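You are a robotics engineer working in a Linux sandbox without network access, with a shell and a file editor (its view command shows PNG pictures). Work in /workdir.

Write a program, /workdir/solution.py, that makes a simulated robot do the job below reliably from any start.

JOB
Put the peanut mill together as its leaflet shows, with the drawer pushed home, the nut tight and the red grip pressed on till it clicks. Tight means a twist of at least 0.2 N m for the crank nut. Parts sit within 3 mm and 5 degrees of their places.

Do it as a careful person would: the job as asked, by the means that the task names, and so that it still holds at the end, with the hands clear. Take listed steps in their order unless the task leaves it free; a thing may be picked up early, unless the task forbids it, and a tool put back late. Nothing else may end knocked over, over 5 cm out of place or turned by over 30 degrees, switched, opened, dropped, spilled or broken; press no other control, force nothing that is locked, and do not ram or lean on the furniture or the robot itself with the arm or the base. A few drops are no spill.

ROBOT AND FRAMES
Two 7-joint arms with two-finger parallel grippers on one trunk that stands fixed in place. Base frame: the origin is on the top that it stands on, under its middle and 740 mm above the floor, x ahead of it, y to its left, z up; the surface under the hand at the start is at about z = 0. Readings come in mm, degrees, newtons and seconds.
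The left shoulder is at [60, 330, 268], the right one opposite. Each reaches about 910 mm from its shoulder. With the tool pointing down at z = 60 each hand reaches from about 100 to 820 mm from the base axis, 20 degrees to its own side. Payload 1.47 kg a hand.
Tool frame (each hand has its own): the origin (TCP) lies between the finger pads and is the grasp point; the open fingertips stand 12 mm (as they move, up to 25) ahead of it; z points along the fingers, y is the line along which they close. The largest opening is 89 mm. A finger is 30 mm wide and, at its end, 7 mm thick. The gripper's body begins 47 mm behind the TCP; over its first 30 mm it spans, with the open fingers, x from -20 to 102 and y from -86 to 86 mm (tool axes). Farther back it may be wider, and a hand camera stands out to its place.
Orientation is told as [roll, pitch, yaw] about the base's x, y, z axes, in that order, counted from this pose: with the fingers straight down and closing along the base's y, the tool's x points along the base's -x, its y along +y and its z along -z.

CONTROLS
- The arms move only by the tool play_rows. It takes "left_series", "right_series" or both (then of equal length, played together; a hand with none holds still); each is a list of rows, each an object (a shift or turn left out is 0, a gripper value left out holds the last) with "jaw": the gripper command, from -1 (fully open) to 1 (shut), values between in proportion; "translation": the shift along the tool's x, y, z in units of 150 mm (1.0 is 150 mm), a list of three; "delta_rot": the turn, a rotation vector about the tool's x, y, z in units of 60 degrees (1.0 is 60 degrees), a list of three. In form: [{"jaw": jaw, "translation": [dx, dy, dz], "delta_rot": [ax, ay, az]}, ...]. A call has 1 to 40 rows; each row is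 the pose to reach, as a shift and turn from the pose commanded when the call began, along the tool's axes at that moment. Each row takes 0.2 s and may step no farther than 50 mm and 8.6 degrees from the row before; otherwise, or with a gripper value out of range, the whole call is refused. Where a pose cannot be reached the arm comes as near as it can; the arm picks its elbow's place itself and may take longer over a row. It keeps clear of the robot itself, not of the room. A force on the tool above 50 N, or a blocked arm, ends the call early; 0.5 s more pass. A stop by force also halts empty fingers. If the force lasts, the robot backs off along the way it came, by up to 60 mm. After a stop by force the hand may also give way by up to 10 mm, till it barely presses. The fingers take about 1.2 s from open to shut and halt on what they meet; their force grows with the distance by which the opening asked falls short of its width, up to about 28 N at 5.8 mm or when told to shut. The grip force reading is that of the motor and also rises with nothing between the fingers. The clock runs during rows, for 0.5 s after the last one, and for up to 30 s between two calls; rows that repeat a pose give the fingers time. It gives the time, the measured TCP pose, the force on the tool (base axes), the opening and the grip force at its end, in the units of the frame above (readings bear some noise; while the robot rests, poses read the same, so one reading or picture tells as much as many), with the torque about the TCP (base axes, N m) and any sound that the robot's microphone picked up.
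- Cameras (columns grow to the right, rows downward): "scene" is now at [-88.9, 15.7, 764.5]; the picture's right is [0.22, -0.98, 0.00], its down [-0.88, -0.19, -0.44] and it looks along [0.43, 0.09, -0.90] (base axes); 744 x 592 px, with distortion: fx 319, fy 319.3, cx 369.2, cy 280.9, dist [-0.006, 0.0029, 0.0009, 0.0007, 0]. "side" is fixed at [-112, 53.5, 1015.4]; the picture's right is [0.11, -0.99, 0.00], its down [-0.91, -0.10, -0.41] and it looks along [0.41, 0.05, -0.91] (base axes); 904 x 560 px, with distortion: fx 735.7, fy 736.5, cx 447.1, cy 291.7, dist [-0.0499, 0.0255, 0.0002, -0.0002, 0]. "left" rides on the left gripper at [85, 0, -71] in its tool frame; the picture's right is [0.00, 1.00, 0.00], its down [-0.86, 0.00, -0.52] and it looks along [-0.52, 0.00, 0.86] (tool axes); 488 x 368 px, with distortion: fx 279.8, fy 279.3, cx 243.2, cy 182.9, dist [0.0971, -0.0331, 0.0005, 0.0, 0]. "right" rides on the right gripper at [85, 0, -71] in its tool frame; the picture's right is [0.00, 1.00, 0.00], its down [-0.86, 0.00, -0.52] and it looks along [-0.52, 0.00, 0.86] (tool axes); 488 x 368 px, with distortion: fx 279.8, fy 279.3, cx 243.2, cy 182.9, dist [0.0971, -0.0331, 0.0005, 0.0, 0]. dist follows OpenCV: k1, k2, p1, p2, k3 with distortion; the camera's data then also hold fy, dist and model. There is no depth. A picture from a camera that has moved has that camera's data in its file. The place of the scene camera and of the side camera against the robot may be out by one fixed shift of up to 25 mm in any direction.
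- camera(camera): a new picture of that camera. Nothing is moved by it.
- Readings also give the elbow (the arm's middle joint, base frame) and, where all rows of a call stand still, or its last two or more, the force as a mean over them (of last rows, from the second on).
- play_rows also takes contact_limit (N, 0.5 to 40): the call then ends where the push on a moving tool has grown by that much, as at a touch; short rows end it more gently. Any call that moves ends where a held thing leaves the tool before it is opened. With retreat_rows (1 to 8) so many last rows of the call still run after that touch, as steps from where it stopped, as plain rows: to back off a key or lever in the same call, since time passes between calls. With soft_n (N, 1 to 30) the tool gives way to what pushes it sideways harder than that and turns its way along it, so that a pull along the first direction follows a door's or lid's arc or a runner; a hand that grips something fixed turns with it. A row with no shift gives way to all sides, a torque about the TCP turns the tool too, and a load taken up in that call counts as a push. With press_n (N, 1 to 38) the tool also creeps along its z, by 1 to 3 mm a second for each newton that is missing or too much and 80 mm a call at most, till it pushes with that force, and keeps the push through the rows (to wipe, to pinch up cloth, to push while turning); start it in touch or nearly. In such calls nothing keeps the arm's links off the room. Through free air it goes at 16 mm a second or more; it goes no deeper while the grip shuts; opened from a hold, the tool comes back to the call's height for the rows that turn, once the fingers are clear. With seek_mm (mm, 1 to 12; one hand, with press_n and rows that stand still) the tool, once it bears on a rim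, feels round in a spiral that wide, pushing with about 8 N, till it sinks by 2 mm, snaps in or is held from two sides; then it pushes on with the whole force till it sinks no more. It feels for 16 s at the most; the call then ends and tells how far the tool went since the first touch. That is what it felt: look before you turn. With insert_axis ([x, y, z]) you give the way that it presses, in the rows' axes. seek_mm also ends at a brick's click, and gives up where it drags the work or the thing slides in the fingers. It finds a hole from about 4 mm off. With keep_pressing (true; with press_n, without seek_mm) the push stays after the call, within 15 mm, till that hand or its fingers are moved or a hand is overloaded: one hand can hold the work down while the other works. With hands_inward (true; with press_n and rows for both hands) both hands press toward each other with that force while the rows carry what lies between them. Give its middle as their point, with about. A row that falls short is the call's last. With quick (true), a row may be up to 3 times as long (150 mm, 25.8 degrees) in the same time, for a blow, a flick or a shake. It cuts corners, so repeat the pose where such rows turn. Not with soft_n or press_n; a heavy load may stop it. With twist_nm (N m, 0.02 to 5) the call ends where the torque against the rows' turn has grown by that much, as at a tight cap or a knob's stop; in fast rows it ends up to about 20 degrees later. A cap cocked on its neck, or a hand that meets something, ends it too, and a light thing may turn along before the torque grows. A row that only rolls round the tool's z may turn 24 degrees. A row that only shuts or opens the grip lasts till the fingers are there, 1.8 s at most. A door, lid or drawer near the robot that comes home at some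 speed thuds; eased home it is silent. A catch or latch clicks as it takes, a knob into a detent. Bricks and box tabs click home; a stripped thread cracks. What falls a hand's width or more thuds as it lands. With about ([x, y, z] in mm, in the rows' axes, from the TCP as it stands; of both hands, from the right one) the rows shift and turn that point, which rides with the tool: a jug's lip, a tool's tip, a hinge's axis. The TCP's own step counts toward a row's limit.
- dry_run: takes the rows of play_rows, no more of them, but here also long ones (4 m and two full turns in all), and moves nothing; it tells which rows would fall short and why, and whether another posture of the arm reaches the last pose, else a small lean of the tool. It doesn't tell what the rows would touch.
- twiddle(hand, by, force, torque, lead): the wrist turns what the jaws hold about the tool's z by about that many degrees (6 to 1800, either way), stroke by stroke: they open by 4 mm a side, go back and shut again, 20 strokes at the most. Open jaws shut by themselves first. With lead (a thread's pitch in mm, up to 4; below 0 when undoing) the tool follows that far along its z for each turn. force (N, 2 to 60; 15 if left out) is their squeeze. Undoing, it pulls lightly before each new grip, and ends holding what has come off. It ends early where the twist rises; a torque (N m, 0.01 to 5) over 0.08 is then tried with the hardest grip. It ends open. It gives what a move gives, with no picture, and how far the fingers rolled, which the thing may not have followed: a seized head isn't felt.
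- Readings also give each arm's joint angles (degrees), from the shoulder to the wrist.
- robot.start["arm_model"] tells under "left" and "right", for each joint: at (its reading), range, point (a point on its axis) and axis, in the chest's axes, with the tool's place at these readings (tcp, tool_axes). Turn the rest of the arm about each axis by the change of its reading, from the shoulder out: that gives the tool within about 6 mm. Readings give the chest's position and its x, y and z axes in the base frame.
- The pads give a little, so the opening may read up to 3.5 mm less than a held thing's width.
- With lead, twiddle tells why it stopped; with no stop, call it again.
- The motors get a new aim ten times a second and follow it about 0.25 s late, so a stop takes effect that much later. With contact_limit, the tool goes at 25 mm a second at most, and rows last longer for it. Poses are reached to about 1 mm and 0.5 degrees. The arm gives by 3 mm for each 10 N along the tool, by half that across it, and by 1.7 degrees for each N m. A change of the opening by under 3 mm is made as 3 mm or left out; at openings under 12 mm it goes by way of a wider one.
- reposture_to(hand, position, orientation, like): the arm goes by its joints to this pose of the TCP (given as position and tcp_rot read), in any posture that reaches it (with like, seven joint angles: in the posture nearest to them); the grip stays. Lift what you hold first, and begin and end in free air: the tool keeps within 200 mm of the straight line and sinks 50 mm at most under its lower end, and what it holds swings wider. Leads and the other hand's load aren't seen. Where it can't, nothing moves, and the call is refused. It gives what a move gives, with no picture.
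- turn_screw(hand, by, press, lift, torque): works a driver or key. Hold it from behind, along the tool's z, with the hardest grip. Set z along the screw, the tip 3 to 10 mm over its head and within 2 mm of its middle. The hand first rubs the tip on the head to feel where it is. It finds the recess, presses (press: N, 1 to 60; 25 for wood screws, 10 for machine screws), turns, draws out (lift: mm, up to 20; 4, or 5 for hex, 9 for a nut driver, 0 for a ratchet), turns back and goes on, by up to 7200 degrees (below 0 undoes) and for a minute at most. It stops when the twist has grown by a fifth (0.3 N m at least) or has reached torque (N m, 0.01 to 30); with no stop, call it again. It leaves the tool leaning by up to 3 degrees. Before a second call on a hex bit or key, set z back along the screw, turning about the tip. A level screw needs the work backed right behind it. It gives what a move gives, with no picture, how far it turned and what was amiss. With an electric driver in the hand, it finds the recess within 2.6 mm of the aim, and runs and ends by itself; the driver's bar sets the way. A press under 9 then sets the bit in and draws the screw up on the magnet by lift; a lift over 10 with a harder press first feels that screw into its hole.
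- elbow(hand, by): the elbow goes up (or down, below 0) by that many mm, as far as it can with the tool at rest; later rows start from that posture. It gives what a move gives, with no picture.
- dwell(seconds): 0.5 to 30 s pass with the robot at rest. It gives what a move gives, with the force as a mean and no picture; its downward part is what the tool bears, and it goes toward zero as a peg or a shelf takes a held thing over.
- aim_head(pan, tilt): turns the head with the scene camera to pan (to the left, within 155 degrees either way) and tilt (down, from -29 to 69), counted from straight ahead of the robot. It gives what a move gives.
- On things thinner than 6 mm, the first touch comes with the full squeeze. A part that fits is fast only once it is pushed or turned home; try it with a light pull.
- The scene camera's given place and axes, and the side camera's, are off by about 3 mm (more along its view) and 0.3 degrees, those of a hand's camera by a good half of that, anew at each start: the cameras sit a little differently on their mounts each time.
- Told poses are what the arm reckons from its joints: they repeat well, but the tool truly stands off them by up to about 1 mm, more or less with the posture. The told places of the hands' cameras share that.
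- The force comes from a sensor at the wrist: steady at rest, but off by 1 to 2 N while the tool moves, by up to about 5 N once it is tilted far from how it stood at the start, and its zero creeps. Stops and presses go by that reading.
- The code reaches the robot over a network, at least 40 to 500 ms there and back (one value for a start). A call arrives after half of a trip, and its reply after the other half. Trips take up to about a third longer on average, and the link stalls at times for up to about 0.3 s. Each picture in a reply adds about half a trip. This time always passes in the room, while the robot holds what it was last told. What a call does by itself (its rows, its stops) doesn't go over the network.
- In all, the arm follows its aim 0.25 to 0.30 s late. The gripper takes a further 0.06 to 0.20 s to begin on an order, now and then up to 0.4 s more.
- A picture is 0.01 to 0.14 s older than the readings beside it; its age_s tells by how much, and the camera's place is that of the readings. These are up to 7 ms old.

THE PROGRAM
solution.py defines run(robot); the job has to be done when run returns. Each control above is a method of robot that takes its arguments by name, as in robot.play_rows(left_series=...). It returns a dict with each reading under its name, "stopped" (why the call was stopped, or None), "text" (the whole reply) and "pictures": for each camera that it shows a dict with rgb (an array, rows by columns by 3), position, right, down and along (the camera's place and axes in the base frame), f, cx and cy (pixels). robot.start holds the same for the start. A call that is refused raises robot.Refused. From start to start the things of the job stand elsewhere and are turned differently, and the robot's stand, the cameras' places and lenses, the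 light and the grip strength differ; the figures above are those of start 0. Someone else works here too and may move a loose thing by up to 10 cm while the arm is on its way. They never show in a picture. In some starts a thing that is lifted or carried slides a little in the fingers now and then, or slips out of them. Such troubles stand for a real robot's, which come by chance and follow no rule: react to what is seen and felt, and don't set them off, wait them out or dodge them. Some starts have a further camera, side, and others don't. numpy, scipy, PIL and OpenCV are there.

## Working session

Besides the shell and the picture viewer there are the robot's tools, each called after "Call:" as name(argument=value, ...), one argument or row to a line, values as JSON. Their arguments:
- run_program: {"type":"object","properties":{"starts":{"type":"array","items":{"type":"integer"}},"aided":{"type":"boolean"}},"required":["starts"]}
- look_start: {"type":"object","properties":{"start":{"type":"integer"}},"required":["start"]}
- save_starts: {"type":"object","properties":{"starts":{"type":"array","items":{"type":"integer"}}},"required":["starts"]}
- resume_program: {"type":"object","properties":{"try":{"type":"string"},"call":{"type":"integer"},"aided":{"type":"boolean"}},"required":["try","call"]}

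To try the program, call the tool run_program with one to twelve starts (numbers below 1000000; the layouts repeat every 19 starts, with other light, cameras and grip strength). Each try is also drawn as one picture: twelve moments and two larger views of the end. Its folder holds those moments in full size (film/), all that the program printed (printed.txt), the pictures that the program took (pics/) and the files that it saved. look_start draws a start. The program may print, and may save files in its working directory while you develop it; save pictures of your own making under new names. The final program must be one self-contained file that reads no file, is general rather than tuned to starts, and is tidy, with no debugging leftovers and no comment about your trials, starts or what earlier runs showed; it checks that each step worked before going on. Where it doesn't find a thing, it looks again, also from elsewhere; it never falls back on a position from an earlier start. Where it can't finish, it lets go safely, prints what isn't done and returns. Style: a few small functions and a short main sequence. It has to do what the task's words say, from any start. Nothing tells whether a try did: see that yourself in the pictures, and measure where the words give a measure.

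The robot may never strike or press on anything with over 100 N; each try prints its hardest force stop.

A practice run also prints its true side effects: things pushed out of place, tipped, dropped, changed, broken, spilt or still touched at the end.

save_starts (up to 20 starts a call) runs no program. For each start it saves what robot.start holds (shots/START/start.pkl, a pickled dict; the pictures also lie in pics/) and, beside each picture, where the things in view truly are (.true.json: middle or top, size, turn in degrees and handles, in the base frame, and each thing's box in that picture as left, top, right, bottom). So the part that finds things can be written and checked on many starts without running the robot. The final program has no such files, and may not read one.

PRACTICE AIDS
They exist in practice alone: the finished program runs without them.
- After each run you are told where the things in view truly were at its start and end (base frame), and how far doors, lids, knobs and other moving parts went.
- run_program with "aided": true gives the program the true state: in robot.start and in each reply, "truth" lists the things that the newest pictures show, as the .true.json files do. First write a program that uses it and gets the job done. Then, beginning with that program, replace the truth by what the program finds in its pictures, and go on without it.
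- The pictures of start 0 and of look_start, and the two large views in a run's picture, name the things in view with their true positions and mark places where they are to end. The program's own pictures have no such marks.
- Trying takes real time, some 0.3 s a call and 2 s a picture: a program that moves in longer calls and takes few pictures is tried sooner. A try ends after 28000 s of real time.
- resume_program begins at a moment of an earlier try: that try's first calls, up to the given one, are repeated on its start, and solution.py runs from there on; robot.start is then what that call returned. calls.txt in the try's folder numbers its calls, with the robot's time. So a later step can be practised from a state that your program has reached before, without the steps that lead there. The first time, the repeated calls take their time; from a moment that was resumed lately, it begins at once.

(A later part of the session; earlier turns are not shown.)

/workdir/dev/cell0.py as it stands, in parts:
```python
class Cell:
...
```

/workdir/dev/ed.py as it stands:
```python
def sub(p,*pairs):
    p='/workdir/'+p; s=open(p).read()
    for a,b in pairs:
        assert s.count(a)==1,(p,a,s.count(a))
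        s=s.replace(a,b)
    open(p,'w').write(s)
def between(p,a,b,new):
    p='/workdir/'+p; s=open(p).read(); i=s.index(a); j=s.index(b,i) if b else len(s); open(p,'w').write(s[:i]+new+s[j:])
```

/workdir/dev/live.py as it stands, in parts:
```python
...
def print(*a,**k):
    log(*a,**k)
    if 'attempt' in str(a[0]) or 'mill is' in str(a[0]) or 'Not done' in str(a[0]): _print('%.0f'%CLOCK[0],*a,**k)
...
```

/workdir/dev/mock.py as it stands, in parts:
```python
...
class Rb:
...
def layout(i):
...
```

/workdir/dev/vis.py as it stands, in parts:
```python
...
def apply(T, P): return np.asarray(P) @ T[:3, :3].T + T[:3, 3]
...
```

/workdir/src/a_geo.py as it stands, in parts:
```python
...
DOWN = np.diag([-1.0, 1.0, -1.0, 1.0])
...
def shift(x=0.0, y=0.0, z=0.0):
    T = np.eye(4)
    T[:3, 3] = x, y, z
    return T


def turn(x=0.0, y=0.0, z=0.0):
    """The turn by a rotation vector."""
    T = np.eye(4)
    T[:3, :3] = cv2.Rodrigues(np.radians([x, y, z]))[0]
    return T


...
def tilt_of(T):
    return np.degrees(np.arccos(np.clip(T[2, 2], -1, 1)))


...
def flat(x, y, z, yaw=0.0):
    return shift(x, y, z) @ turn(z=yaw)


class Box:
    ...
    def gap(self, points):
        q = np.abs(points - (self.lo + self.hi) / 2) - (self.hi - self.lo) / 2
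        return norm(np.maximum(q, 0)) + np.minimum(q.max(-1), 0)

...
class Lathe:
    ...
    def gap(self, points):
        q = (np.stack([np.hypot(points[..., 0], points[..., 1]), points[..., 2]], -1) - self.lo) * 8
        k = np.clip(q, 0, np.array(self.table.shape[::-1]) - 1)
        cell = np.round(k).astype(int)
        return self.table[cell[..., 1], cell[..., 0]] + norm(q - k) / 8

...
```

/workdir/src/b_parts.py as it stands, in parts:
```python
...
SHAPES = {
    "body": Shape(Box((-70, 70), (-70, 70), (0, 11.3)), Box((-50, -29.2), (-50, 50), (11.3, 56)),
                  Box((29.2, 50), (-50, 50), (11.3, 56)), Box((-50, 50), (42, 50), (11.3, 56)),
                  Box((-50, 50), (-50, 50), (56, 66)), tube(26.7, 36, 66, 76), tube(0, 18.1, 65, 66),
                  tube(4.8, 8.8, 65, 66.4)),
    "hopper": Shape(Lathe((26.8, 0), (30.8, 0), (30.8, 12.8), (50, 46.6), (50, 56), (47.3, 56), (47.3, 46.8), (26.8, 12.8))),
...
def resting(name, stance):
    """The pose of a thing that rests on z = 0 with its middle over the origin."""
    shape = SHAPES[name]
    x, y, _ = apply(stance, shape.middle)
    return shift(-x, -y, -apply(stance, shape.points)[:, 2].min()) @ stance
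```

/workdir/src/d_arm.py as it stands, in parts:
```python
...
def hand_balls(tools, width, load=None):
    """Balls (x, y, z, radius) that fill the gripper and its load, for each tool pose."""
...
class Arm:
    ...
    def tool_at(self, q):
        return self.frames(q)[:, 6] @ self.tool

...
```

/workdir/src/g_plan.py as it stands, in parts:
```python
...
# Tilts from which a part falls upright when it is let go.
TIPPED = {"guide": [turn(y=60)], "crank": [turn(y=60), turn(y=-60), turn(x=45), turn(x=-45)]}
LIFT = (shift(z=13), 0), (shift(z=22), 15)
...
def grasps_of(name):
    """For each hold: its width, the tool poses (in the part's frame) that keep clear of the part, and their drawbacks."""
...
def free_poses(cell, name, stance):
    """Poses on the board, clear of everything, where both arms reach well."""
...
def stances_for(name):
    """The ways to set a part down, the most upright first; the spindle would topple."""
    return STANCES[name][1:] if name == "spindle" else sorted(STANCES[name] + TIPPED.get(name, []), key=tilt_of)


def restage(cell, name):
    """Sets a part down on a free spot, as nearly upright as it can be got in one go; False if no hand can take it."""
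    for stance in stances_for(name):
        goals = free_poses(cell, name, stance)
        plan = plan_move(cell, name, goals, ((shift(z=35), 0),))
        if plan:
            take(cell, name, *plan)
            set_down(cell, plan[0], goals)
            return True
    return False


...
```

```bash
cd /workdir; cat dev/mock2.py; cat dev/mock.py; cat dev/live.sh dev/live.py dev/build.sh dev/v.sh; nproc; free -g
```

```text
from mock import *
import mock
rng=np.random.default_rng(int(sys.argv[1]))
for spec in sys.argv[2:]:
  name,k=spec[:-1],int(spec[-1])
  for i in rng.choice([0,2,3,5,7,9,10,12,14,16,18],2):
    st,TP=layout(i); rb=Rb(); rb.start=st; c=Cell(rb); c.board=TP.pop('board'); c.poses=TP; c.mill=['body']; LOG.clear(); t=time.time()
    for a in c.arms: a.q=a.rest.copy(); a.T=a.tool_at(a.q)[0]
    for n in list(STEPS)[1:]:
        if n==name: break
        c.poses[n]=c.poses['body']@shift(0,-20,12.3) if n=='drawer' else seat(c,n,-60,NUT_HOME if n=='nut' else None); c.mill.append(n)
    del c.poses[name]
    while True:
        T=flat(*apply(c.board,(rng.uniform(-140,140),rng.uniform(-330,330),12)),rng.uniform(0,360))@resting(name,STANCES[name][k])
        if c.depth_in(name,shift(z=8)@T,())<-6: break
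    c.poses[name]=T
    try: STEPS[name](c,name)
    except Trouble as e: LOG.append('FAIL %s'%e)
    print(spec,i,T[:2,3].round(),*LOG,round(time.time()-t),flush=True)
"""kinematic mock: checks the planning on the layouts"""
import base,json,os,traceback
from base import *
class Rb:
    class Refused(Exception): pass
def layout(i):
    st=pickle.load(open(f'/workdir/shots/{i}/start.pkl','rb')); TP={}
    for f in glob.glob(f'/workdir/shots/{i}/pics/*.true.json'): TP.update(truth_poses(json.load(open(f))['things']))
    for j in (i,i+19):
        if os.path.exists(f'/workdir/v/det{j}.pkl'):
            b,res=pickle.load(open(f'/workdir/v/det{j}.pkl','rb')); TP.setdefault('board',b)
            for n,r in res.items():
                if n=='stand' and r[1]>.28 or n!='stand' and (n not in TP or tilt_of(TP[n])>3): TP[n]=r[0]
    return st,TP
LOG=[]; EXP=[0,0,0]
def call(self,control,**k):
    self.cell.heard+='snap'; r={'stopped':None,'text':'click',self.side+'_moment':[0,0,0]}
    if control=='reposture_to':
        a=np.linspace(self.q,k['like'],12); self.q=np.array(k['like'])
        if self.held:
            p=(self.tool_at(a)@self.held[1])[:,:3,3]; d=norm(np.diff(p,axis=0)); EXP[0]+=d.sum(); EXP[1]+=d[p[1:,2]>100].sum(); EXP[2]+=1
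    if control=='play_rows':
        rows=k[self.side+'_series'] if len([x for x in k if 'series' in x])==1 else [{}]; T0=self.T
        if 'jaw' in rows[-1]:
            self.width=(1-rows[-1]['jaw'])/2*WIDEST
            if self.width<1: self.width=getattr(self,'expect',27.5)
        else:
            for row in rows[3::4]+rows[-1:]:
                G=T0@shift(*np.array(row.get('translation',[0,0,0]))*150)@turn(*np.array(row.get('delta_rot',[0,0,0]))*60)
                q,ok=self.solve(G[None],self.q[None],30); self.q=q[0]
                if not ok[0] or abs(self.q[6])>175: LOG.append('SHORT(%s)'%self.q.round()); break
        self.twist=.35*(abs(rows[-1].get('delta_rot',[0,0,0])[2]*60-8)<.01)
        if k.get('twist_nm') and abs(rows[-1]['delta_rot'][2])>.7: r['stopped']='twist' if k.get('press_n') else None; r[self.side+'_moment']=[0,0,.3]
    self.T=self.tool_at(self.q)[0]
    return r
Arm.call=call; Arm.dry_run=lambda s,g,*a:LOG.append('[room%.0f]'%r) or '' if a[0]<99 and (r:=s.gaps(s.solve(g[None],s.q[None])[0],s.width)[1][0])<10 else ''; Cell.look=lambda c,a:None
base.match=lambda cell,name,T,views,doubt,blur=3:(T,.6)
_low=base.sink
base.sink=lambda arm:arm.line(shift(z=SEATS[arm.held[0]][1]-height(arm))@arm.T)
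base.fit=lambda shape,T,*a,**k:(T,.6,100)
base.check_hold=lambda *a:None
_take=base.clasp
def take(cell,name,arm,g,w,q):
    arm.expect=w; LOG.append('%s:%s%.0f/%.0f'%(name[:3],arm.side[0],tilt_of(cell.poses[name]@g@DOWN),tilt_of(g@DOWN))); _take(cell,name,arm,g,w,q); arm.expect=27.5
base.clasp=take
_sd=base.set_down
def sd(cell,arm,goals):
    n=arm.held[0]; _sd(cell,arm,goals); T=cell.poses[n]=shift(z=8)@cell.poses[n]; LOG.append('t%.0f'%tilt_of(T))
    if n in TIPPED and 20<tilt_of(T)<70: cell.poses[n]=flat(*T[:2,3],12,heading(T[:,0]))
    LOG.append('>(%.0f,%.0f)'%tuple(cell.poses[n][:2,3]))
base.set_down=sd
_lg=base.let_go
def lg(cell,arm):
    n=arm.held[0]; _lg(cell,arm)
    if n in SEATS and norm((cell.poses[n]-seat(cell,n,0))[:3,3])<12: cell.poses[n][2,3]=12+SEATS[n][1]
base.let_go=lg
_p=base.push
base.push=lambda *a:_p(*a)+4
_rp=base.roomy_pose
def rp(c):
    T=_rp(c); m=inv(c.poses['body'])@T
    if not np.allclose(m,EYE): LOG.append('body+%.0fmm%.0f'%(norm(m[:3,3]),turn_of(m)[2]))
    return T
base.roomy_pose=rp
_t=base.team
def team(cell,yaws):
    p=_t(cell,yaws); LOG.append('team%s'%('%.0f%s'%(p[0],p[1].side[0]) if p else None)); return p
base.team=team
if __name__=='__main__':
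  for i in map(int,sys.argv[1:]):
    st,TP=layout(i); rb=Rb(); rb.start=st; c=Cell(rb); c.board=TP.pop('board'); c.poses=TP; c.mill=['body']; LOG.clear(); t=time.time()
    for a in c.arms: a.line(shift(-20,0,235-a.T[2,3])@a.T)
    try:
        for n,f in list(STEPS.items())[1:]: check_mill(c); f(c,n); c.mill.append(n)
        point_crank(c,None)
        for a in c.arms: a.park()
    except Trouble as e: LOG.append('FAIL %s in %s'%(e,[f.name for f in traceback.extract_tb(e.__traceback__)][1:]))
    print(i,*LOG,round(time.time()-t),np.round(EXP),flush=True); EXP[:]=0,0,0
#!/bin/bash
# live.sh [run_dir tag [until] [attempts]]: builds the debugging program, to start over or to resume
cd /workdir; dev/build.sh dev/truth.py dev/dbg.py dev/live.py
if [ -n "$1" ]; then f=$(ls -t runs/$1/s_$2*.pkl | head -1); t=$(echo $f | sed 's/.*_\([0-9.]*\)\.pkl/\1/')
sed -i "s#^RESUME=None#RESUME='/workdir/$f'; UNTIL='$3'; ATTEMPTS=${4:-2}#" solution.py
echo $f call $(awk -v t=$t '$2+0<=t+0.05 && $4!="camera" {n=$1} END{print n}' runs/$1/calls.txt); fi
python -m pyflakes solution.py 2>/dev/null | head; python -c "import ast;ast.parse(open('solution.py').read())"


# ---- debugging layer for whole runs
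import sys
RESUME=None
ALL=['drawer','ring','spindle','hopper','guide','crank','nut','grip']
CLOCK=[0]
def dump(cell,tag):
    pickle.dump((cell.poses,cell.board,cell.mill,[(a.lens,a.held,a.helping,a.grip) for a in cell.arms]),open('s_%s_%.1f.pkl'%(tag,CLOCK[0]),'wb'))
def wrap_fn(name,before=None,after=None):
    f=globals()[name]
    def g(*a,**k):
        if before: before(*a,**k)
        r=f(*a,**k)
        if after: after(r,*a,**k)
        return r
    globals()[name]=g
_c2=Arm.call
def c2(self,control,**k):
    try: r=_c2(self,control,**k)
    except Slipped: log('SLIP',control,self.held[0],pose(self.T@self.held[1])); raise
    if r.get('heard'): log('HEARD',r['heard'])
    if r['stopped'] and 'as much as was asked' not in r['stopped'] and 'twist' not in r['stopped'] and 'torque' not in r['stopped']: log('STOP',self.side,control,r['stopped'][:150])
    return r
Arm.call=c2
_read=Arm.read
def read(self,r): CLOCK[0]=r['clock']; _read(self,r)
Arm.read=read
LOGF=[]
_print=print
def log(*a,**k):
    with open('log.txt','a') as f: _print('%.0f'%CLOCK[0],*a,file=f,**k)
def print(*a,**k):
    log(*a,**k)
    if 'attempt' in str(a[0]) or 'mill is' in str(a[0]) or 'Not done' in str(a[0]): _print('%.0f'%CLOCK[0],*a,**k)
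def true_now(cell,names):
    r=cell.robot.camera(camera='scene')
    if 'truth' not in r: return
    TP=truth_poses(r['truth']); B=TP.get('body',cell.poses.get('body',EYE))
    f=lambda T:'(%.0f %.0f %.1f t%.0f y%.0f)'%(*T[:3,3],tilt_of(T),heading(T[:3,0]))
    log(' TRUE body',f(B),*[n+f(inv(B)@TP[n]) for n in names if n in TP])
def step_done(r,cell,step,name,*a):
    log('DONE',name,r,'real %.0f'%(time.time()-T0)); 
    if name=='body': [log('  ',n,pose(T)) for n,T in cell.poses.items()]
    true_now(cell,[n for n in ALL if n in cell.mill[-2:]+[name] or n=='spindle' and n in cell.mill]); dump(cell,name)
T0=time.time()
wrap_fn('persist',None,step_done)
wrap_fn('clasp',lambda cell,name,arm,g,w,q:log('clasp',name,arm.side,'tilt %.0f/%.0f'%(tilt_of(cell.poses[name]@g@DOWN),tilt_of(g@DOWN)),pose(cell.poses[name])),lambda r,cell,name,arm,g,w,q:log(' width',arm.width,w))
wrap_fn('set_down',lambda cell,arm,g:log('set_down',arm.held[0]))
wrap_fn('recover',lambda cell:dump(cell,'trouble'))
wrap_fn('look_round',lambda cell,n,*a:log('look_round',n,*a),lambda r,cell,n,*a:log(' ->',r,r and pose(cell.poses[n])))
wrap_fn('survey',lambda cell:log('survey'))
wrap_fn('search',None,lambda r,cell,n,*a:log('search',n,'%.2f'%r[1]))
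wrap_fn('team',None,lambda r,cell,y:log('team',r and (round(r[0]),r[1].side)))
wrap_fn('find_crank',None,lambda r,cell:log('crank yaw %.1f'%r))
def DEBUG(cell,name,views,T,share):
    log('  confirm',name,'%.2f'%share,(T-cell.poses[name])[:3,3].round(1))
    if share<.27:
        for v in views: overlay(v,[(SHAPES[name],T)],'%s %.0f'%(name,CLOCK[0]))
wrap_fn('sink',None,lambda r,arm:log('  sunk h %.1f'%height(arm),arm.force.round(1)))
wrap_fn('clear_round',lambda cell,n,p:log('clear_round',n))
_steer=steer
def steer(arm,p,step=10,**o):
    r=_steer(arm,p,step,**o)
    if r['stopped']: log('  touch',arm.held[0],'h %.1f'%height(arm),'miss',(arm.T@arm.held[1]-p)[:3,3].round(1),'F',arm.force.round(1))
    return r
_roll=roll
def roll(arm,a,step,**o):
    r=_roll(arm,a,step,**o); log('  roll %.0f'%a,o,'z %.1f'%arm.T[2,3],'F',arm.force.round(1),'M',r[arm.side+'_moment'],'q7 %.0f'%arm.q[6],'STOP' if r['stopped'] else ''); return r
def dline(self,goal,step=30,turning=8,**o):
    r=_line(self,goal,step,turning,**o); e=norm((goal-self.T)[:3,3])
    if not self.held and r['stopped'] or e>3 and not r['stopped']: log('  line',self.side,'miss %.1f'%e,self.force.round(1),'stopped' if r['stopped'] else [v for k,v in r.items() if 'reach' in k])
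    return r
Arm.line=dline
if RESUME:
    def run(robot):
        cell=Cell(robot); cell.poses,cell.board,cell.mill,st=pickle.load(open(RESUME,'rb')); tag=os.path.basename(RESUME).split('_')[1]
        for a,x in zip(cell.arms,st): a.lens,a.held,a.helping,a.grip=x
        if tag=='trouble': recover(cell)
        elif tag not in cell.mill: cell.mill.append(tag)
        for name,step in STEPS.items():
            if name in cell.mill: continue
            if not persist(cell,step,name,ATTEMPTS): return
            cell.mill.append(name)
            if name==UNTIL: return
        persist(cell,point_crank,'crank',2)
        for a in cell.arms: a.park()
        true_now(cell,ALL)
#!/bin/bash
# usage: build.sh extra files...
cd /workdir; cat src/*.py "$@" > solution.py
#!/bin/bash
# filtered log: hides routine lines
d=${1:-$(ls -dt /workdir/runs/*/ | head -1)}; d=/workdir/runs/$(basename $d)
python3 - $d <<'P'
import sys,re
for l in open(sys.argv[1]+'/log.txt'):
    l=l.rstrip(); w=l.split()
    v=[abs(float(x)) for x in re.findall(r'-?\d+\.\d*',l.split('[',1)[1])] if '[' in l else [0]
    if len(w)<2: continue
    if w[1]=='confirm' and float(w[3])>=.31 and max(v)<2.5: continue
    if w[1]=='hold' and float(w[3])>=.3 and max(v[:3])<2.5 and max(v[3:]+[0])<6: continue
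    if w[1]=='width' and abs(float(w[2])-float(w[3]))<2.5: continue
    if w[1]=='search' and float(w[3])>.31: continue
    if w[1]=='roll' and 'STOP' not in l and ('{}' in l and w[2]!='8' or 'press_n\': 12' in l or w[2]=='8' and float(re.findall(r'M \[.*, (.*)\]',l)[0])<.25): continue
    if w[1]=='STOPPED' and l.endswith('None') or len(w)>2 and w[2].startswith('[') and 'tilt' in l and w[1] not in('->',): continue
    if w[1] in('team','survey') or w[1]=='DONE' and w[3]=='True' or w[1:3]==['crank','share'] and float(w[3])>.31: continue
    print(re.sub(' +',' ',l)[:190])
P
2
               total        used        free      shared  buff/cache   available
Mem:               3           0           3           0           0           3
Swap:              0           0           0
```

```bash
cd /workdir/dev; export OMP_NUM_THREADS=1; cat > /tmp/n1.py <<'E'
import sys; sys.path.insert(0,'/workdir/dev')
from mock import *
st,TP=layout(9); rb=Rb(); rb.start=st; c=Cell(rb); c.board=TP.pop('board'); c.poses={'body':TP['body']}; c.mill=['body','drawer']
for a in c.arms: a.q=a.rest.copy(); a.T=a.tool_at(a.q)[0]
c.poses['nut']=flat(330,150,12)@resting('nut',turn(y=180))
goals=free_poses(c,'nut',turn(y=90))
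print(goals[0])
for width,grasps,drawback in grasps_of('nut'):
    tools=c.poses['nut']@grasps
    g=c.gap(hand_balls(tools,width),('nut',))
    g2=c.gap(hand_balls(goals[0]@grasps,width),('nut',))
    for T,G,a,b in zip(tools,grasps,g,g2):
        if abs(G[0,1])<.01 and T[2,2]<-.3: print(G[:3,3].round(1),'pick tilt %.0f'%tilt_of(T@DOWN),'gap %.1f'%a,'place tilt %.0f'%tilt_of(goals[0]@G@DOWN),'gap %.1f'%b)
    print()
E
python /tmp/n1.py
```

```text
[[   0.     0.     1.   332.9]
 [   0.     1.     0.  -150. ]
 [  -1.     0.     0.    25.7]
 [   0.     0.     0.     1. ]]
[ -8.    0.  -11.3] pick tilt 0 gap 0.5 place tilt 90 gap -42.3
[  0.    0.  -11.3] pick tilt 0 gap 0.5 place tilt 90 gap -47.6
[  8.    0.  -11.3] pick tilt 0 gap 0.5 place tilt 90 gap -47.6
[ -2.5   0.  -12.7] pick tilt 15 gap -0.4 place tilt 105 gap -60.4
[  5.3   0.  -10.6] pick tilt 15 gap -2.5 place tilt 105 gap -67.0
[13.   0.  -8.5] pick tilt 15 gap -4.6 place tilt 105 gap -74.7
[-13.    0.   -8.5] pick tilt 15 gap -4.6 place tilt 75 gap -11.0
[ -5.3   0.  -10.6] pick tilt 15 gap -2.5 place tilt 75 gap -18.8
[  2.5   0.  -12.7] pick tilt 15 gap -0.4 place tilt 75 gap -26.5
[  3.2   0.  -12.6] pick tilt 30 gap -1.2 place tilt 120 gap -94.0
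[10.1  0.  -8.6] pick tilt 30 gap -5.2 place tilt 120 gap -100.9
[17.1  0.  -4.6] pick tilt 30 gap -9.2 place tilt 120 gap -107.9
[-17.1   0.   -4.6] pick tilt 30 gap -9.2 place tilt 60 gap 6.3
[-10.1   0.   -8.6] pick tilt 30 gap -5.2 place tilt 60 gap -0.6
[ -3.2   0.  -12.6] pick tilt 30 gap -1.2 place tilt 60 gap -7.5
[  8.7   0.  -11. ] pick tilt 45 gap -1.8 place tilt 135 gap -129.5
[14.3  0.  -5.3] pick tilt 45 gap -7.5 place tilt 135 gap -135.2
[20.   0.   0.3] pick tilt 45 gap -13.1 place tilt 135 gap -140.8
[-20.    0.    0.3] pick tilt 45 gap -14.2 place tilt 45 gap 6.7
[-14.3   0.   -5.3] pick tilt 45 gap -8.5 place tilt 45 gap 1.0
[ -8.7   0.  -11. ] pick tilt 45 gap -2.9 place tilt 45 gap -4.6
[13.6  0.  -8.1] pick tilt 60 gap -2.2 place tilt 150 gap -157.4
[17.6  0.  -1.1] pick tilt 60 gap -9.1 place tilt 150 gap -161.4
[21.6  0.   5.8] pick tilt 60 gap -16.0 place tilt 150 gap -165.4
[-21.6   0.    5.8] pick tilt 60 gap -50.2 place tilt 30 gap 7.3
[-17.6   0.   -1.1] pick tilt 60 gap -43.2 place tilt 30 gap 3.3
[-13.6   0.   -8.1] pick tilt 60 gap -36.3 place tilt 30 gap -0.7
[13.6  0.  -8.1] pick tilt 60 gap -24.5 place tilt 150 gap -157.4
[17.6  0.  -1.1] pick tilt 60 gap -31.2 place tilt 150 gap -161.4
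[21.6  0.   5.8] pick tilt 60 gap -38.2 place tilt 150 gap -165.4
[-21.6   0.    5.8] pick tilt 60 gap -16.0 place tilt 30 gap 7.3
[-17.6   0.   -1.1] pick tilt 60 gap -9.1 place tilt 30 gap 3.3
[-13.6   0.   -8.1] pick tilt 60 gap -2.2 place tilt 30 gap -0.7
[  8.7   0.  -11. ] pick tilt 45 gap -2.9 place tilt 135 gap -134.8
[14.3  0.  -5.3] pick tilt 45 gap -8.1 place tilt 135 gap -140.4
[20.   0.   0.3] pick tilt 45 gap -13.1 place tilt 135 gap -146.1
[-20.    0.    0.3] pick tilt 45 gap -13.1 place tilt 45 gap 5.6
[-14.3   0.   -5.3] pick tilt 45 gap -7.5 place tilt 45 gap -0.0
[ -8.7   0.  -11. ] pick tilt 45 gap -1.8 place tilt 45 gap -5.7
[  3.2   0.  -12.6] pick tilt 30 gap -1.2 place tilt 120 gap -117.4
[10.1  0.  -8.6] pick tilt 30 gap -5.2 place tilt 120 gap -122.0
[17.1  0.  -4.6] pick tilt 30 gap -9.2 place tilt 120 gap -128.9
[-17.1   0.   -4.6] pick tilt 30 gap -9.2 place tilt 60 gap -27.8
[-10.1   0.   -8.6] pick tilt 30 gap -5.2 place tilt 60 gap -32.4
[ -3.2   0.  -12.6] pick tilt 30 gap -1.2 place tilt 60 gap -29.7
[ -2.5   0.  -12.7] pick tilt 15 gap -0.4 place tilt 105 gap -99.2
[  5.3   0.  -10.6] pick tilt 15 gap -2.5 place tilt 105 gap -107.0
[13.   0.  -8.5] pick tilt 15 gap -4.6 place tilt 105 gap -114.7
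[-13.    0.   -8.5] pick tilt 15 gap -4.6 place tilt 75 gap -47.8
[ -5.3   0.  -10.6] pick tilt 15 gap -2.5 place tilt 75 gap -55.6
[  2.5   0.  -12.7] pick tilt 15 gap -0.4 place tilt 75 gap -63.3
[ -8.    0.  -11.3] pick tilt 0 gap 0.5 place tilt 90 gap -76.3
[  0.    0.  -11.3] pick tilt 0 gap 0.5 place tilt 90 gap -84.3
[  8.    0.  -11.3] pick tilt 0 gap 0.5 place tilt 90 gap -92.3

[ -8.    0.  -14.8] pick tilt 0 gap 4.0 place tilt 90 gap -42.3
[  0.    0.  -14.8] pick tilt 0 gap 4.0 place tilt 90 gap -44.1
[  8.    0.  -14.8] pick tilt 0 gap 4.0 place tilt 90 gap -46.3
[ -2.5   0.  -16.2] pick tilt 15 gap 3.1 place tilt 105 gap -59.2
[  5.3   0.  -14.1] pick tilt 15 gap 1.0 place tilt 105 gap -67.0
[ 13.   0. -12.] pick tilt 15 gap -1.1 place tilt 105 gap -74.7
[-13.   0. -12.] pick tilt 15 gap -1.1 place tilt 75 gap -11.0
[ -5.3   0.  -14.1] pick tilt 15 gap 1.0 place tilt 75 gap -18.8
[  2.5   0.  -16.2] pick tilt 15 gap 3.1 place tilt 75 gap -26.5
[  3.2   0.  -16.1] pick tilt 30 gap 2.3 place tilt 120 gap -94.0
[ 10.1   0.  -12.1] pick tilt 30 gap -1.7 place tilt 120 gap -100.9
[17.1  0.  -8.1] pick tilt 30 gap -5.7 place tilt 120 gap -107.9
[-17.1   0.   -8.1] pick tilt 30 gap -5.7 place tilt 60 gap 6.3
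[-10.1   0.  -12.1] pick tilt 30 gap -1.7 place tilt 60 gap -0.6
[ -3.2   0.  -16.1] pick tilt 30 gap 2.3 place tilt 60 gap -7.5
[  8.7   0.  -14.5] pick tilt 45 gap 1.7 place tilt 135 gap -129.5
[14.3  0.  -8.8] pick tilt 45 gap -4.0 place tilt 135 gap -135.2
[20.   0.  -3.2] pick tilt 45 gap -9.6 place tilt 135 gap -140.8
[-20.    0.   -3.2] pick tilt 45 gap -10.7 place tilt 45 gap 6.7
[-14.3   0.   -8.8] pick tilt 45 gap -5.0 place tilt 45 gap 1.0
[ -8.7   0.  -14.5] pick tilt 45 gap 0.6 place tilt 45 gap -4.6
[ 13.6   0.  -11.6] pick tilt 60 gap 1.3 place tilt 150 gap -157.4
[17.6  0.  -4.6] pick tilt 60 gap -5.6 place tilt 150 gap -161.4
[21.6  0.   2.3] pick tilt 60 gap -12.5 place tilt 150 gap -165.4
[-21.6   0.    2.3] pick tilt 60 gap -46.7 place tilt 30 gap 7.3
[-17.6   0.   -4.6] pick tilt 60 gap -39.7 place tilt 30 gap 3.3
[-13.6   0.  -11.6] pick tilt 60 gap -32.8 place tilt 30 gap -0.7
[ 13.6   0.  -11.6] pick tilt 60 gap -24.5 place tilt 150 gap -157.4
[17.6  0.  -4.6] pick tilt 60 gap -27.7 place tilt 150 gap -161.4
[21.6  0.   2.3] pick tilt 60 gap -34.7 place tilt 150 gap -165.4
[-21.6   0.    2.3] pick tilt 60 gap -12.5 place tilt 30 gap 7.3
[-17.6   0.   -4.6] pick tilt 60 gap -5.6 place tilt 30 gap 3.3
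[-13.6   0.  -11.6] pick tilt 60 gap 1.3 place tilt 30 gap -0.7
[  8.7   0.  -14.5] pick tilt 45 gap 0.6 place tilt 135 gap -134.8
[14.3  0.  -8.8] pick tilt 45 gap -4.7 place tilt 135 gap -140.4
[20.   0.  -3.2] pick tilt 45 gap -9.6 place tilt 135 gap -146.1
[-20.    0.   -3.2] pick tilt 45 gap -9.6 place tilt 45 gap 5.6
[-14.3   0.   -8.8] pick tilt 45 gap -4.0 place tilt 45 gap -0.0
[ -8.7   0.  -14.5] pick tilt 45 gap 1.7 place tilt 45 gap -5.7
[  3.2   0.  -16.1] pick tilt 30 gap 2.3 place tilt 120 gap -115.1
[ 10.1   0.  -12.1] pick tilt 30 gap -1.7 place tilt 120 gap -122.0
[17.1  0.  -8.1] pick tilt 30 gap -5.7 place tilt 120 gap -128.9
[-17.1   0.   -8.1] pick tilt 30 gap -5.7 place tilt 60 gap -27.8
[-10.1   0.  -12.1] pick tilt 30 gap -1.7 place tilt 60 gap -28.9
[ -3.2   0.  -16.1] pick tilt 30 gap 2.3 place tilt 60 gap -29.7
[ -2.5   0.  -16.2] pick tilt 15 gap 3.1 place tilt 105 gap -99.2
[  5.3   0.  -14.1] pick tilt 15 gap 1.0 place tilt 105 gap -107.0
[ 13.   0. -12.] pick tilt 15 gap -1.1 place tilt 105 gap -114.7
[-13.   0. -12.] pick tilt 15 gap -1.1 place tilt 75 gap -47.8
[ -5.3   0.  -14.1] pick tilt 15 gap 1.0 place tilt 75 gap -55.6
[  2.5   0.  -16.2] pick tilt 15 gap 3.1 place tilt 75 gap -63.3
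[ -8.    0.  -14.8] pick tilt 0 gap 4.0 place tilt 90 gap -76.3
[  0.    0.  -14.8] pick tilt 0 gap 4.0 place tilt 90 gap -84.3
[  8.    0.  -14.8] pick tilt 0 gap 4.0 place tilt 90 gap -92.3
```

```bash
cd /workdir/dev; export OMP_NUM_THREADS=1; python - <<'E'
from ed import sub
sub('/workdir/src/g_plan.py',
("""    for stance in stances_for(name):
        goals = free_poses(cell, name, stance)
        plan = plan_move""","""    for stance, spare in itertools.product(stances_for(name), (0, 9)):
        goals = shift(z=spare) @ free_poses(cell, name, stance)
        plan = plan_move"""),
('"guide": [turn(y=60)]','"guide": [turn(y=55), turn(y=72)]'))
sub('/workdir/dev/mock.py',("20<tilt_of(T)<70","20<tilt_of(T)<78"),
("T=cell.poses[n]=shift(z=8)@cell.poses[n];","T=cell.poses[n]; T=cell.poses[n]=shift(z=12-apply(T,SHAPES[n].points)[:,2].min())@T;"))
E
(timeout 500 python mock2.py 1 nut1 nut1 > /tmp/m1.txt 2>&1 &); timeout 500 python mock2.py 2 guide1 crank1 > /tmp/m2.txt 2>&1; sleep 5; cat /tmp/m1.txt /tmp/m2.txt; head -20 base.py
```

```text
nut1 9 [ 496. -235.] team300r team-60r nut:r0/180 t180 >(370,-150) nut:r0/180 t180 >(310,150) nut:r0/180 t180 >(400,150) nut:r0/180 t180 >(310,150) nut:r0/180 t180 >(400,150) nut:r0/180 t180 >(310,150) nut:r0/180 t180 >(400,150) nut:r0/180 t180 >(310,150) FAIL no hand can take the nut in a way that suits its place 51
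nut1 9 [ 451. -130.] team300r team-60r nut:l0/180 t180 >(370,-150) nut:l0/180 t180 >(280,-150) nut:l0/180 t180 >(370,-150) nut:l0/180 t180 >(280,-150) nut:l0/180 t180 >(370,-150) nut:l0/180 t180 >(280,-150) nut:l0/180 t180 >(370,-150) nut:l0/180 t180 >(280,-150) FAIL no hand can take the nut in a way that suits its place 37
guide1 16 [253. 276.] gui:r13/180 t167 >(399,249) gui:r13/180 t167 >(250,248) gui:r13/180 t167 >(400,248) gui:r13/180 t167 >(250,308) gui:r13/180 t167 >(399,249) gui:r13/180 t167 >(250,248) gui:r13/180 t167 >(400,248) gui:r13/180 t167 >(250,308) FAIL no hand can take the guide in a way that suits its place 16
guide1 3 [397. 149.] gui:l13/180 t167 >(338,29) gui:l13/180 t167 >(429,178) gui:l13/180 t167 >(338,59) gui:l13/180 t167 >(429,208) gui:l13/180 t167 >(338,59) gui:l13/180 t167 >(429,208) gui:l13/180 t167 >(338,59) gui:l13/180 t167 >(429,208) FAIL no hand can take the guide in a way that suits its place 12
crank1 16 [284. 176.] team300r cra:l45/90 t90 >(245,-105) cra:l0/90 t90 >(305,-45) cra:l0/90 t90 >(215,-75) cra:l0/90 t90 >(305,-45) cra:l0/90 t90 >(215,-75) cra:l0/90 t90 >(305,-45) cra:l0/90 t90 >(215,-75) cra:l0/90 t90 >(305,-45) FAIL no hand can take the crank in a way that suits its place 21
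crank1 0 [279.  46.] team300r cra:l15/90 t90 >(324,-180) cra:l0/90 t90 >(437,187) cra:l0/90 t90 >(264,-149) cra:l0/90 t90 >(437,187) cra:l0/90 t90 >(264,-149) cra:l0/90 t90 >(437,187) cra:l0/90 t90 >(264,-149) cra:l0/90 t90 >(437,187) FAIL no hand can take the crank in a way that suits its place 35
import sys,pickle,glob,time
exec(''.join(open(f).read() for f in sorted(glob.glob('/workdir/src/*.py'))))
exec(open('/workdir/dev/truth.py').read())
np.set_printoptions(precision=2,suppress=True,linewidth=170)
RUNS=(0,2,3,4,5,8,12,13,14,15,16,17)
def overlay(v,sh,T,size=380,color=(0,255,0)):
    P,D=sh.edges(apply(inv(T),v.T[:3,3])); uv=v.project(apply(T,P)); c=(uv.min(0)+uv.max(0))/2
    half=max((uv.max(0)-uv.min(0)).max()/2+6,20); S=size/(2*half)
    M=np.array([[S,0,-(c[0]-half)*S],[0,S,-(c[1]-half)*S]])
    im=cv2.warpAffine(v.rgb[:,:,::-1],M,(size,size),flags=cv2.INTER_CUBIC); im=(255*(im/255.)**0.7).astype(np.uint8)
    for p in uv@M[:,:2].T+M[:,2]: cv2.circle(im,(int(round(p[0]*8)),int(round(p[1]*8))),7,color,-1,cv2.LINE_AA,3)
    return im
def sheet(ims,cols,name='/workdir/v/m.png'):
    ims=list(ims)
    while len(ims)%cols: ims.append(ims[0]*0)
    cv2.imwrite(name,np.vstack([np.hstack(ims[k:k+cols]) for k in range(0,len(ims),cols)]))
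def load_view(run,name,lens=EYE):
    import json
    from PIL import Image
    p=json.load(open(f'/workdir/runs/{run}/pics/{name}.json')); p['rgb']=np.array(Image.open(f'/workdir/runs/{run}/pics/{name}.png').convert('RGB'))Traceback (most recent call last):
  File "<stdin>", line 2, in <module>
  File "/workdir/dev/ed.py", line 2, in sub
    p='/workdir/'+p; s=open(p).read()
                       ~~~~^^^
FileNotFoundError: [Errno 2] No such file or directory: '/workdir//workdir/src/g_plan.py'
```

```bash
cd /workdir/dev; export OMP_NUM_THREADS=1; python - <<'E'
from ed import sub
sub('src/g_plan.py',
("""    for stance in stances_for(name):
        goals = free_poses(cell, name, stance)
        plan = plan_move""","""    for stance, spare in itertools.product(stances_for(name), (0, 9)):
        goals = shift(z=spare) @ free_poses(cell, name, stance)
        plan = plan_move"""),
('"guide": [turn(y=60)]','"guide": [turn(y=55), turn(y=72)]'))
sub('dev/mock.py',("20<tilt_of(T)<70","20<tilt_of(T)<78"),
("T=cell.poses[n]=shift(z=8)@cell.poses[n];","T=cell.poses[n]; T=cell.poses[n]=shift(z=12-apply(T,SHAPES[n].points)[:,2].min())@T;"))
E
(timeout 500 python mock2.py 1 nut1 nut1 > /tmp/m1.txt 2>&1 &); timeout 500 python mock2.py 2 guide1 guide1 > /tmp/m2.txt 2>&1; sleep 25; cat /tmp/m1.txt /tmp/m2.txt
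```

```text
nut1 9 [ 496. -235.] team300r team-60r nut:r0/180 t180 >(370,-150) nut:r0/180 t180 >(310,150) nut:l45/135 t90 >(243,-120) nut:l15/75 33
nut1 9 [ 451. -130.] team300r team-60r nut:l0/180 t180 >(370,-150) nut:l0/180 t180 >(280,-150) nut:l45/135 t90 >(363,-150) nut:l0/90 32
nut1 18 [ 343. -196.] team300r team-60r nut:r30/150 t90 >(306,84) nut:l15/75 22
nut1 2 [ 440. -145.] team300r team-60r nut:l15/165 t180 >(400,120) nut:l45/135 t90 >(274,86) nut:l15/75 20
nut1 18 [ 343. -196.] team300r team-60r nut:l0/180 t180 >(250,-0) nut:l0/180 t180 >(370,120) nut:l0/180 t180 >(250,-0) nut:l0/180 t180 >(370,120) nut:l0/180 t180 >(250,0) nut:l0/180 t180 >(370,120) nut:l0/180 t180 >(250,-0) nut:l0/180 t180 >(370,120) FAIL no hand can take the nut in a way that suits its place 66
nut1 2 [ 440. -145.] team300r team-60r nut:l15/165 t180 >(400,120) nut:l0/180 t180 >(310,120) nut:l0/180 t180 >(400,150) nut:l0/180 t180 >(310,120) nut:l0/180 t180 >(400,150) nut:l0/180 t180 >(310,120) nut:l0/180 t180 >(400,150) nut:l0/180 t180 >(310,120) FAIL no hand can take the nut in a way that suits its place 63
guide1 16 [253. 276.] gui:r13/180 t167 >(399,249) gui:r13/180 t167 >(250,248) gui:r13/180 t167 >(400,248) gui:r13/180 t167 >(250,308) gui:r13/180 t167 >(399,249) gui:r13/180 t167 >(250,248) gui:r13/180 t167 >(400,248) gui:r13/180 t167 >(250,308) FAIL no hand can take the guide in a way that suits its place 34
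guide1 3 [397. 149.] gui:l13/180 t167 >(338,29) gui:l13/180 t167 >(429,178) gui:l13/180 t167 >(338,59) gui:l13/180 t167 >(429,208) gui:l13/180 t167 >(338,59) gui:l13/180 t167 >(429,208) gui:l13/180 t167 >(338,59) gui:l13/180 t167 >(429,208) FAIL no hand can take the guide in a way that suits its place 27
guide1 16 [ 199. -125.] gui:l13/180 t167 >(369,249) gui:l13/180 t167 >(219,-79) gui:l13/180 t167 >(369,249) gui:l13/180 t167 >(219,-79) gui:l13/180 t167 >(369,249) gui:l13/180 t167 >(219,-79) gui:l13/180 t167 >(369,249) gui:l13/180 t167 >(219,-79) FAIL no hand can take the guide in a way that suits its place 60
guide1 0 [407. 296.] gui:l13/180 t167 >(260,-112) gui:l13/180 t167 >(414,216) gui:l13/180 t167 >(260,-112) gui:l13/180 t167 >(414,216) gui:l13/180 t167 >(260,-112) gui:l13/180 t167 >(414,216) gui:l13/180 t167 >(260,-112) gui:l13/180 t167 >(414,216) FAIL no hand can take the guide in a way that suits its place 30
```

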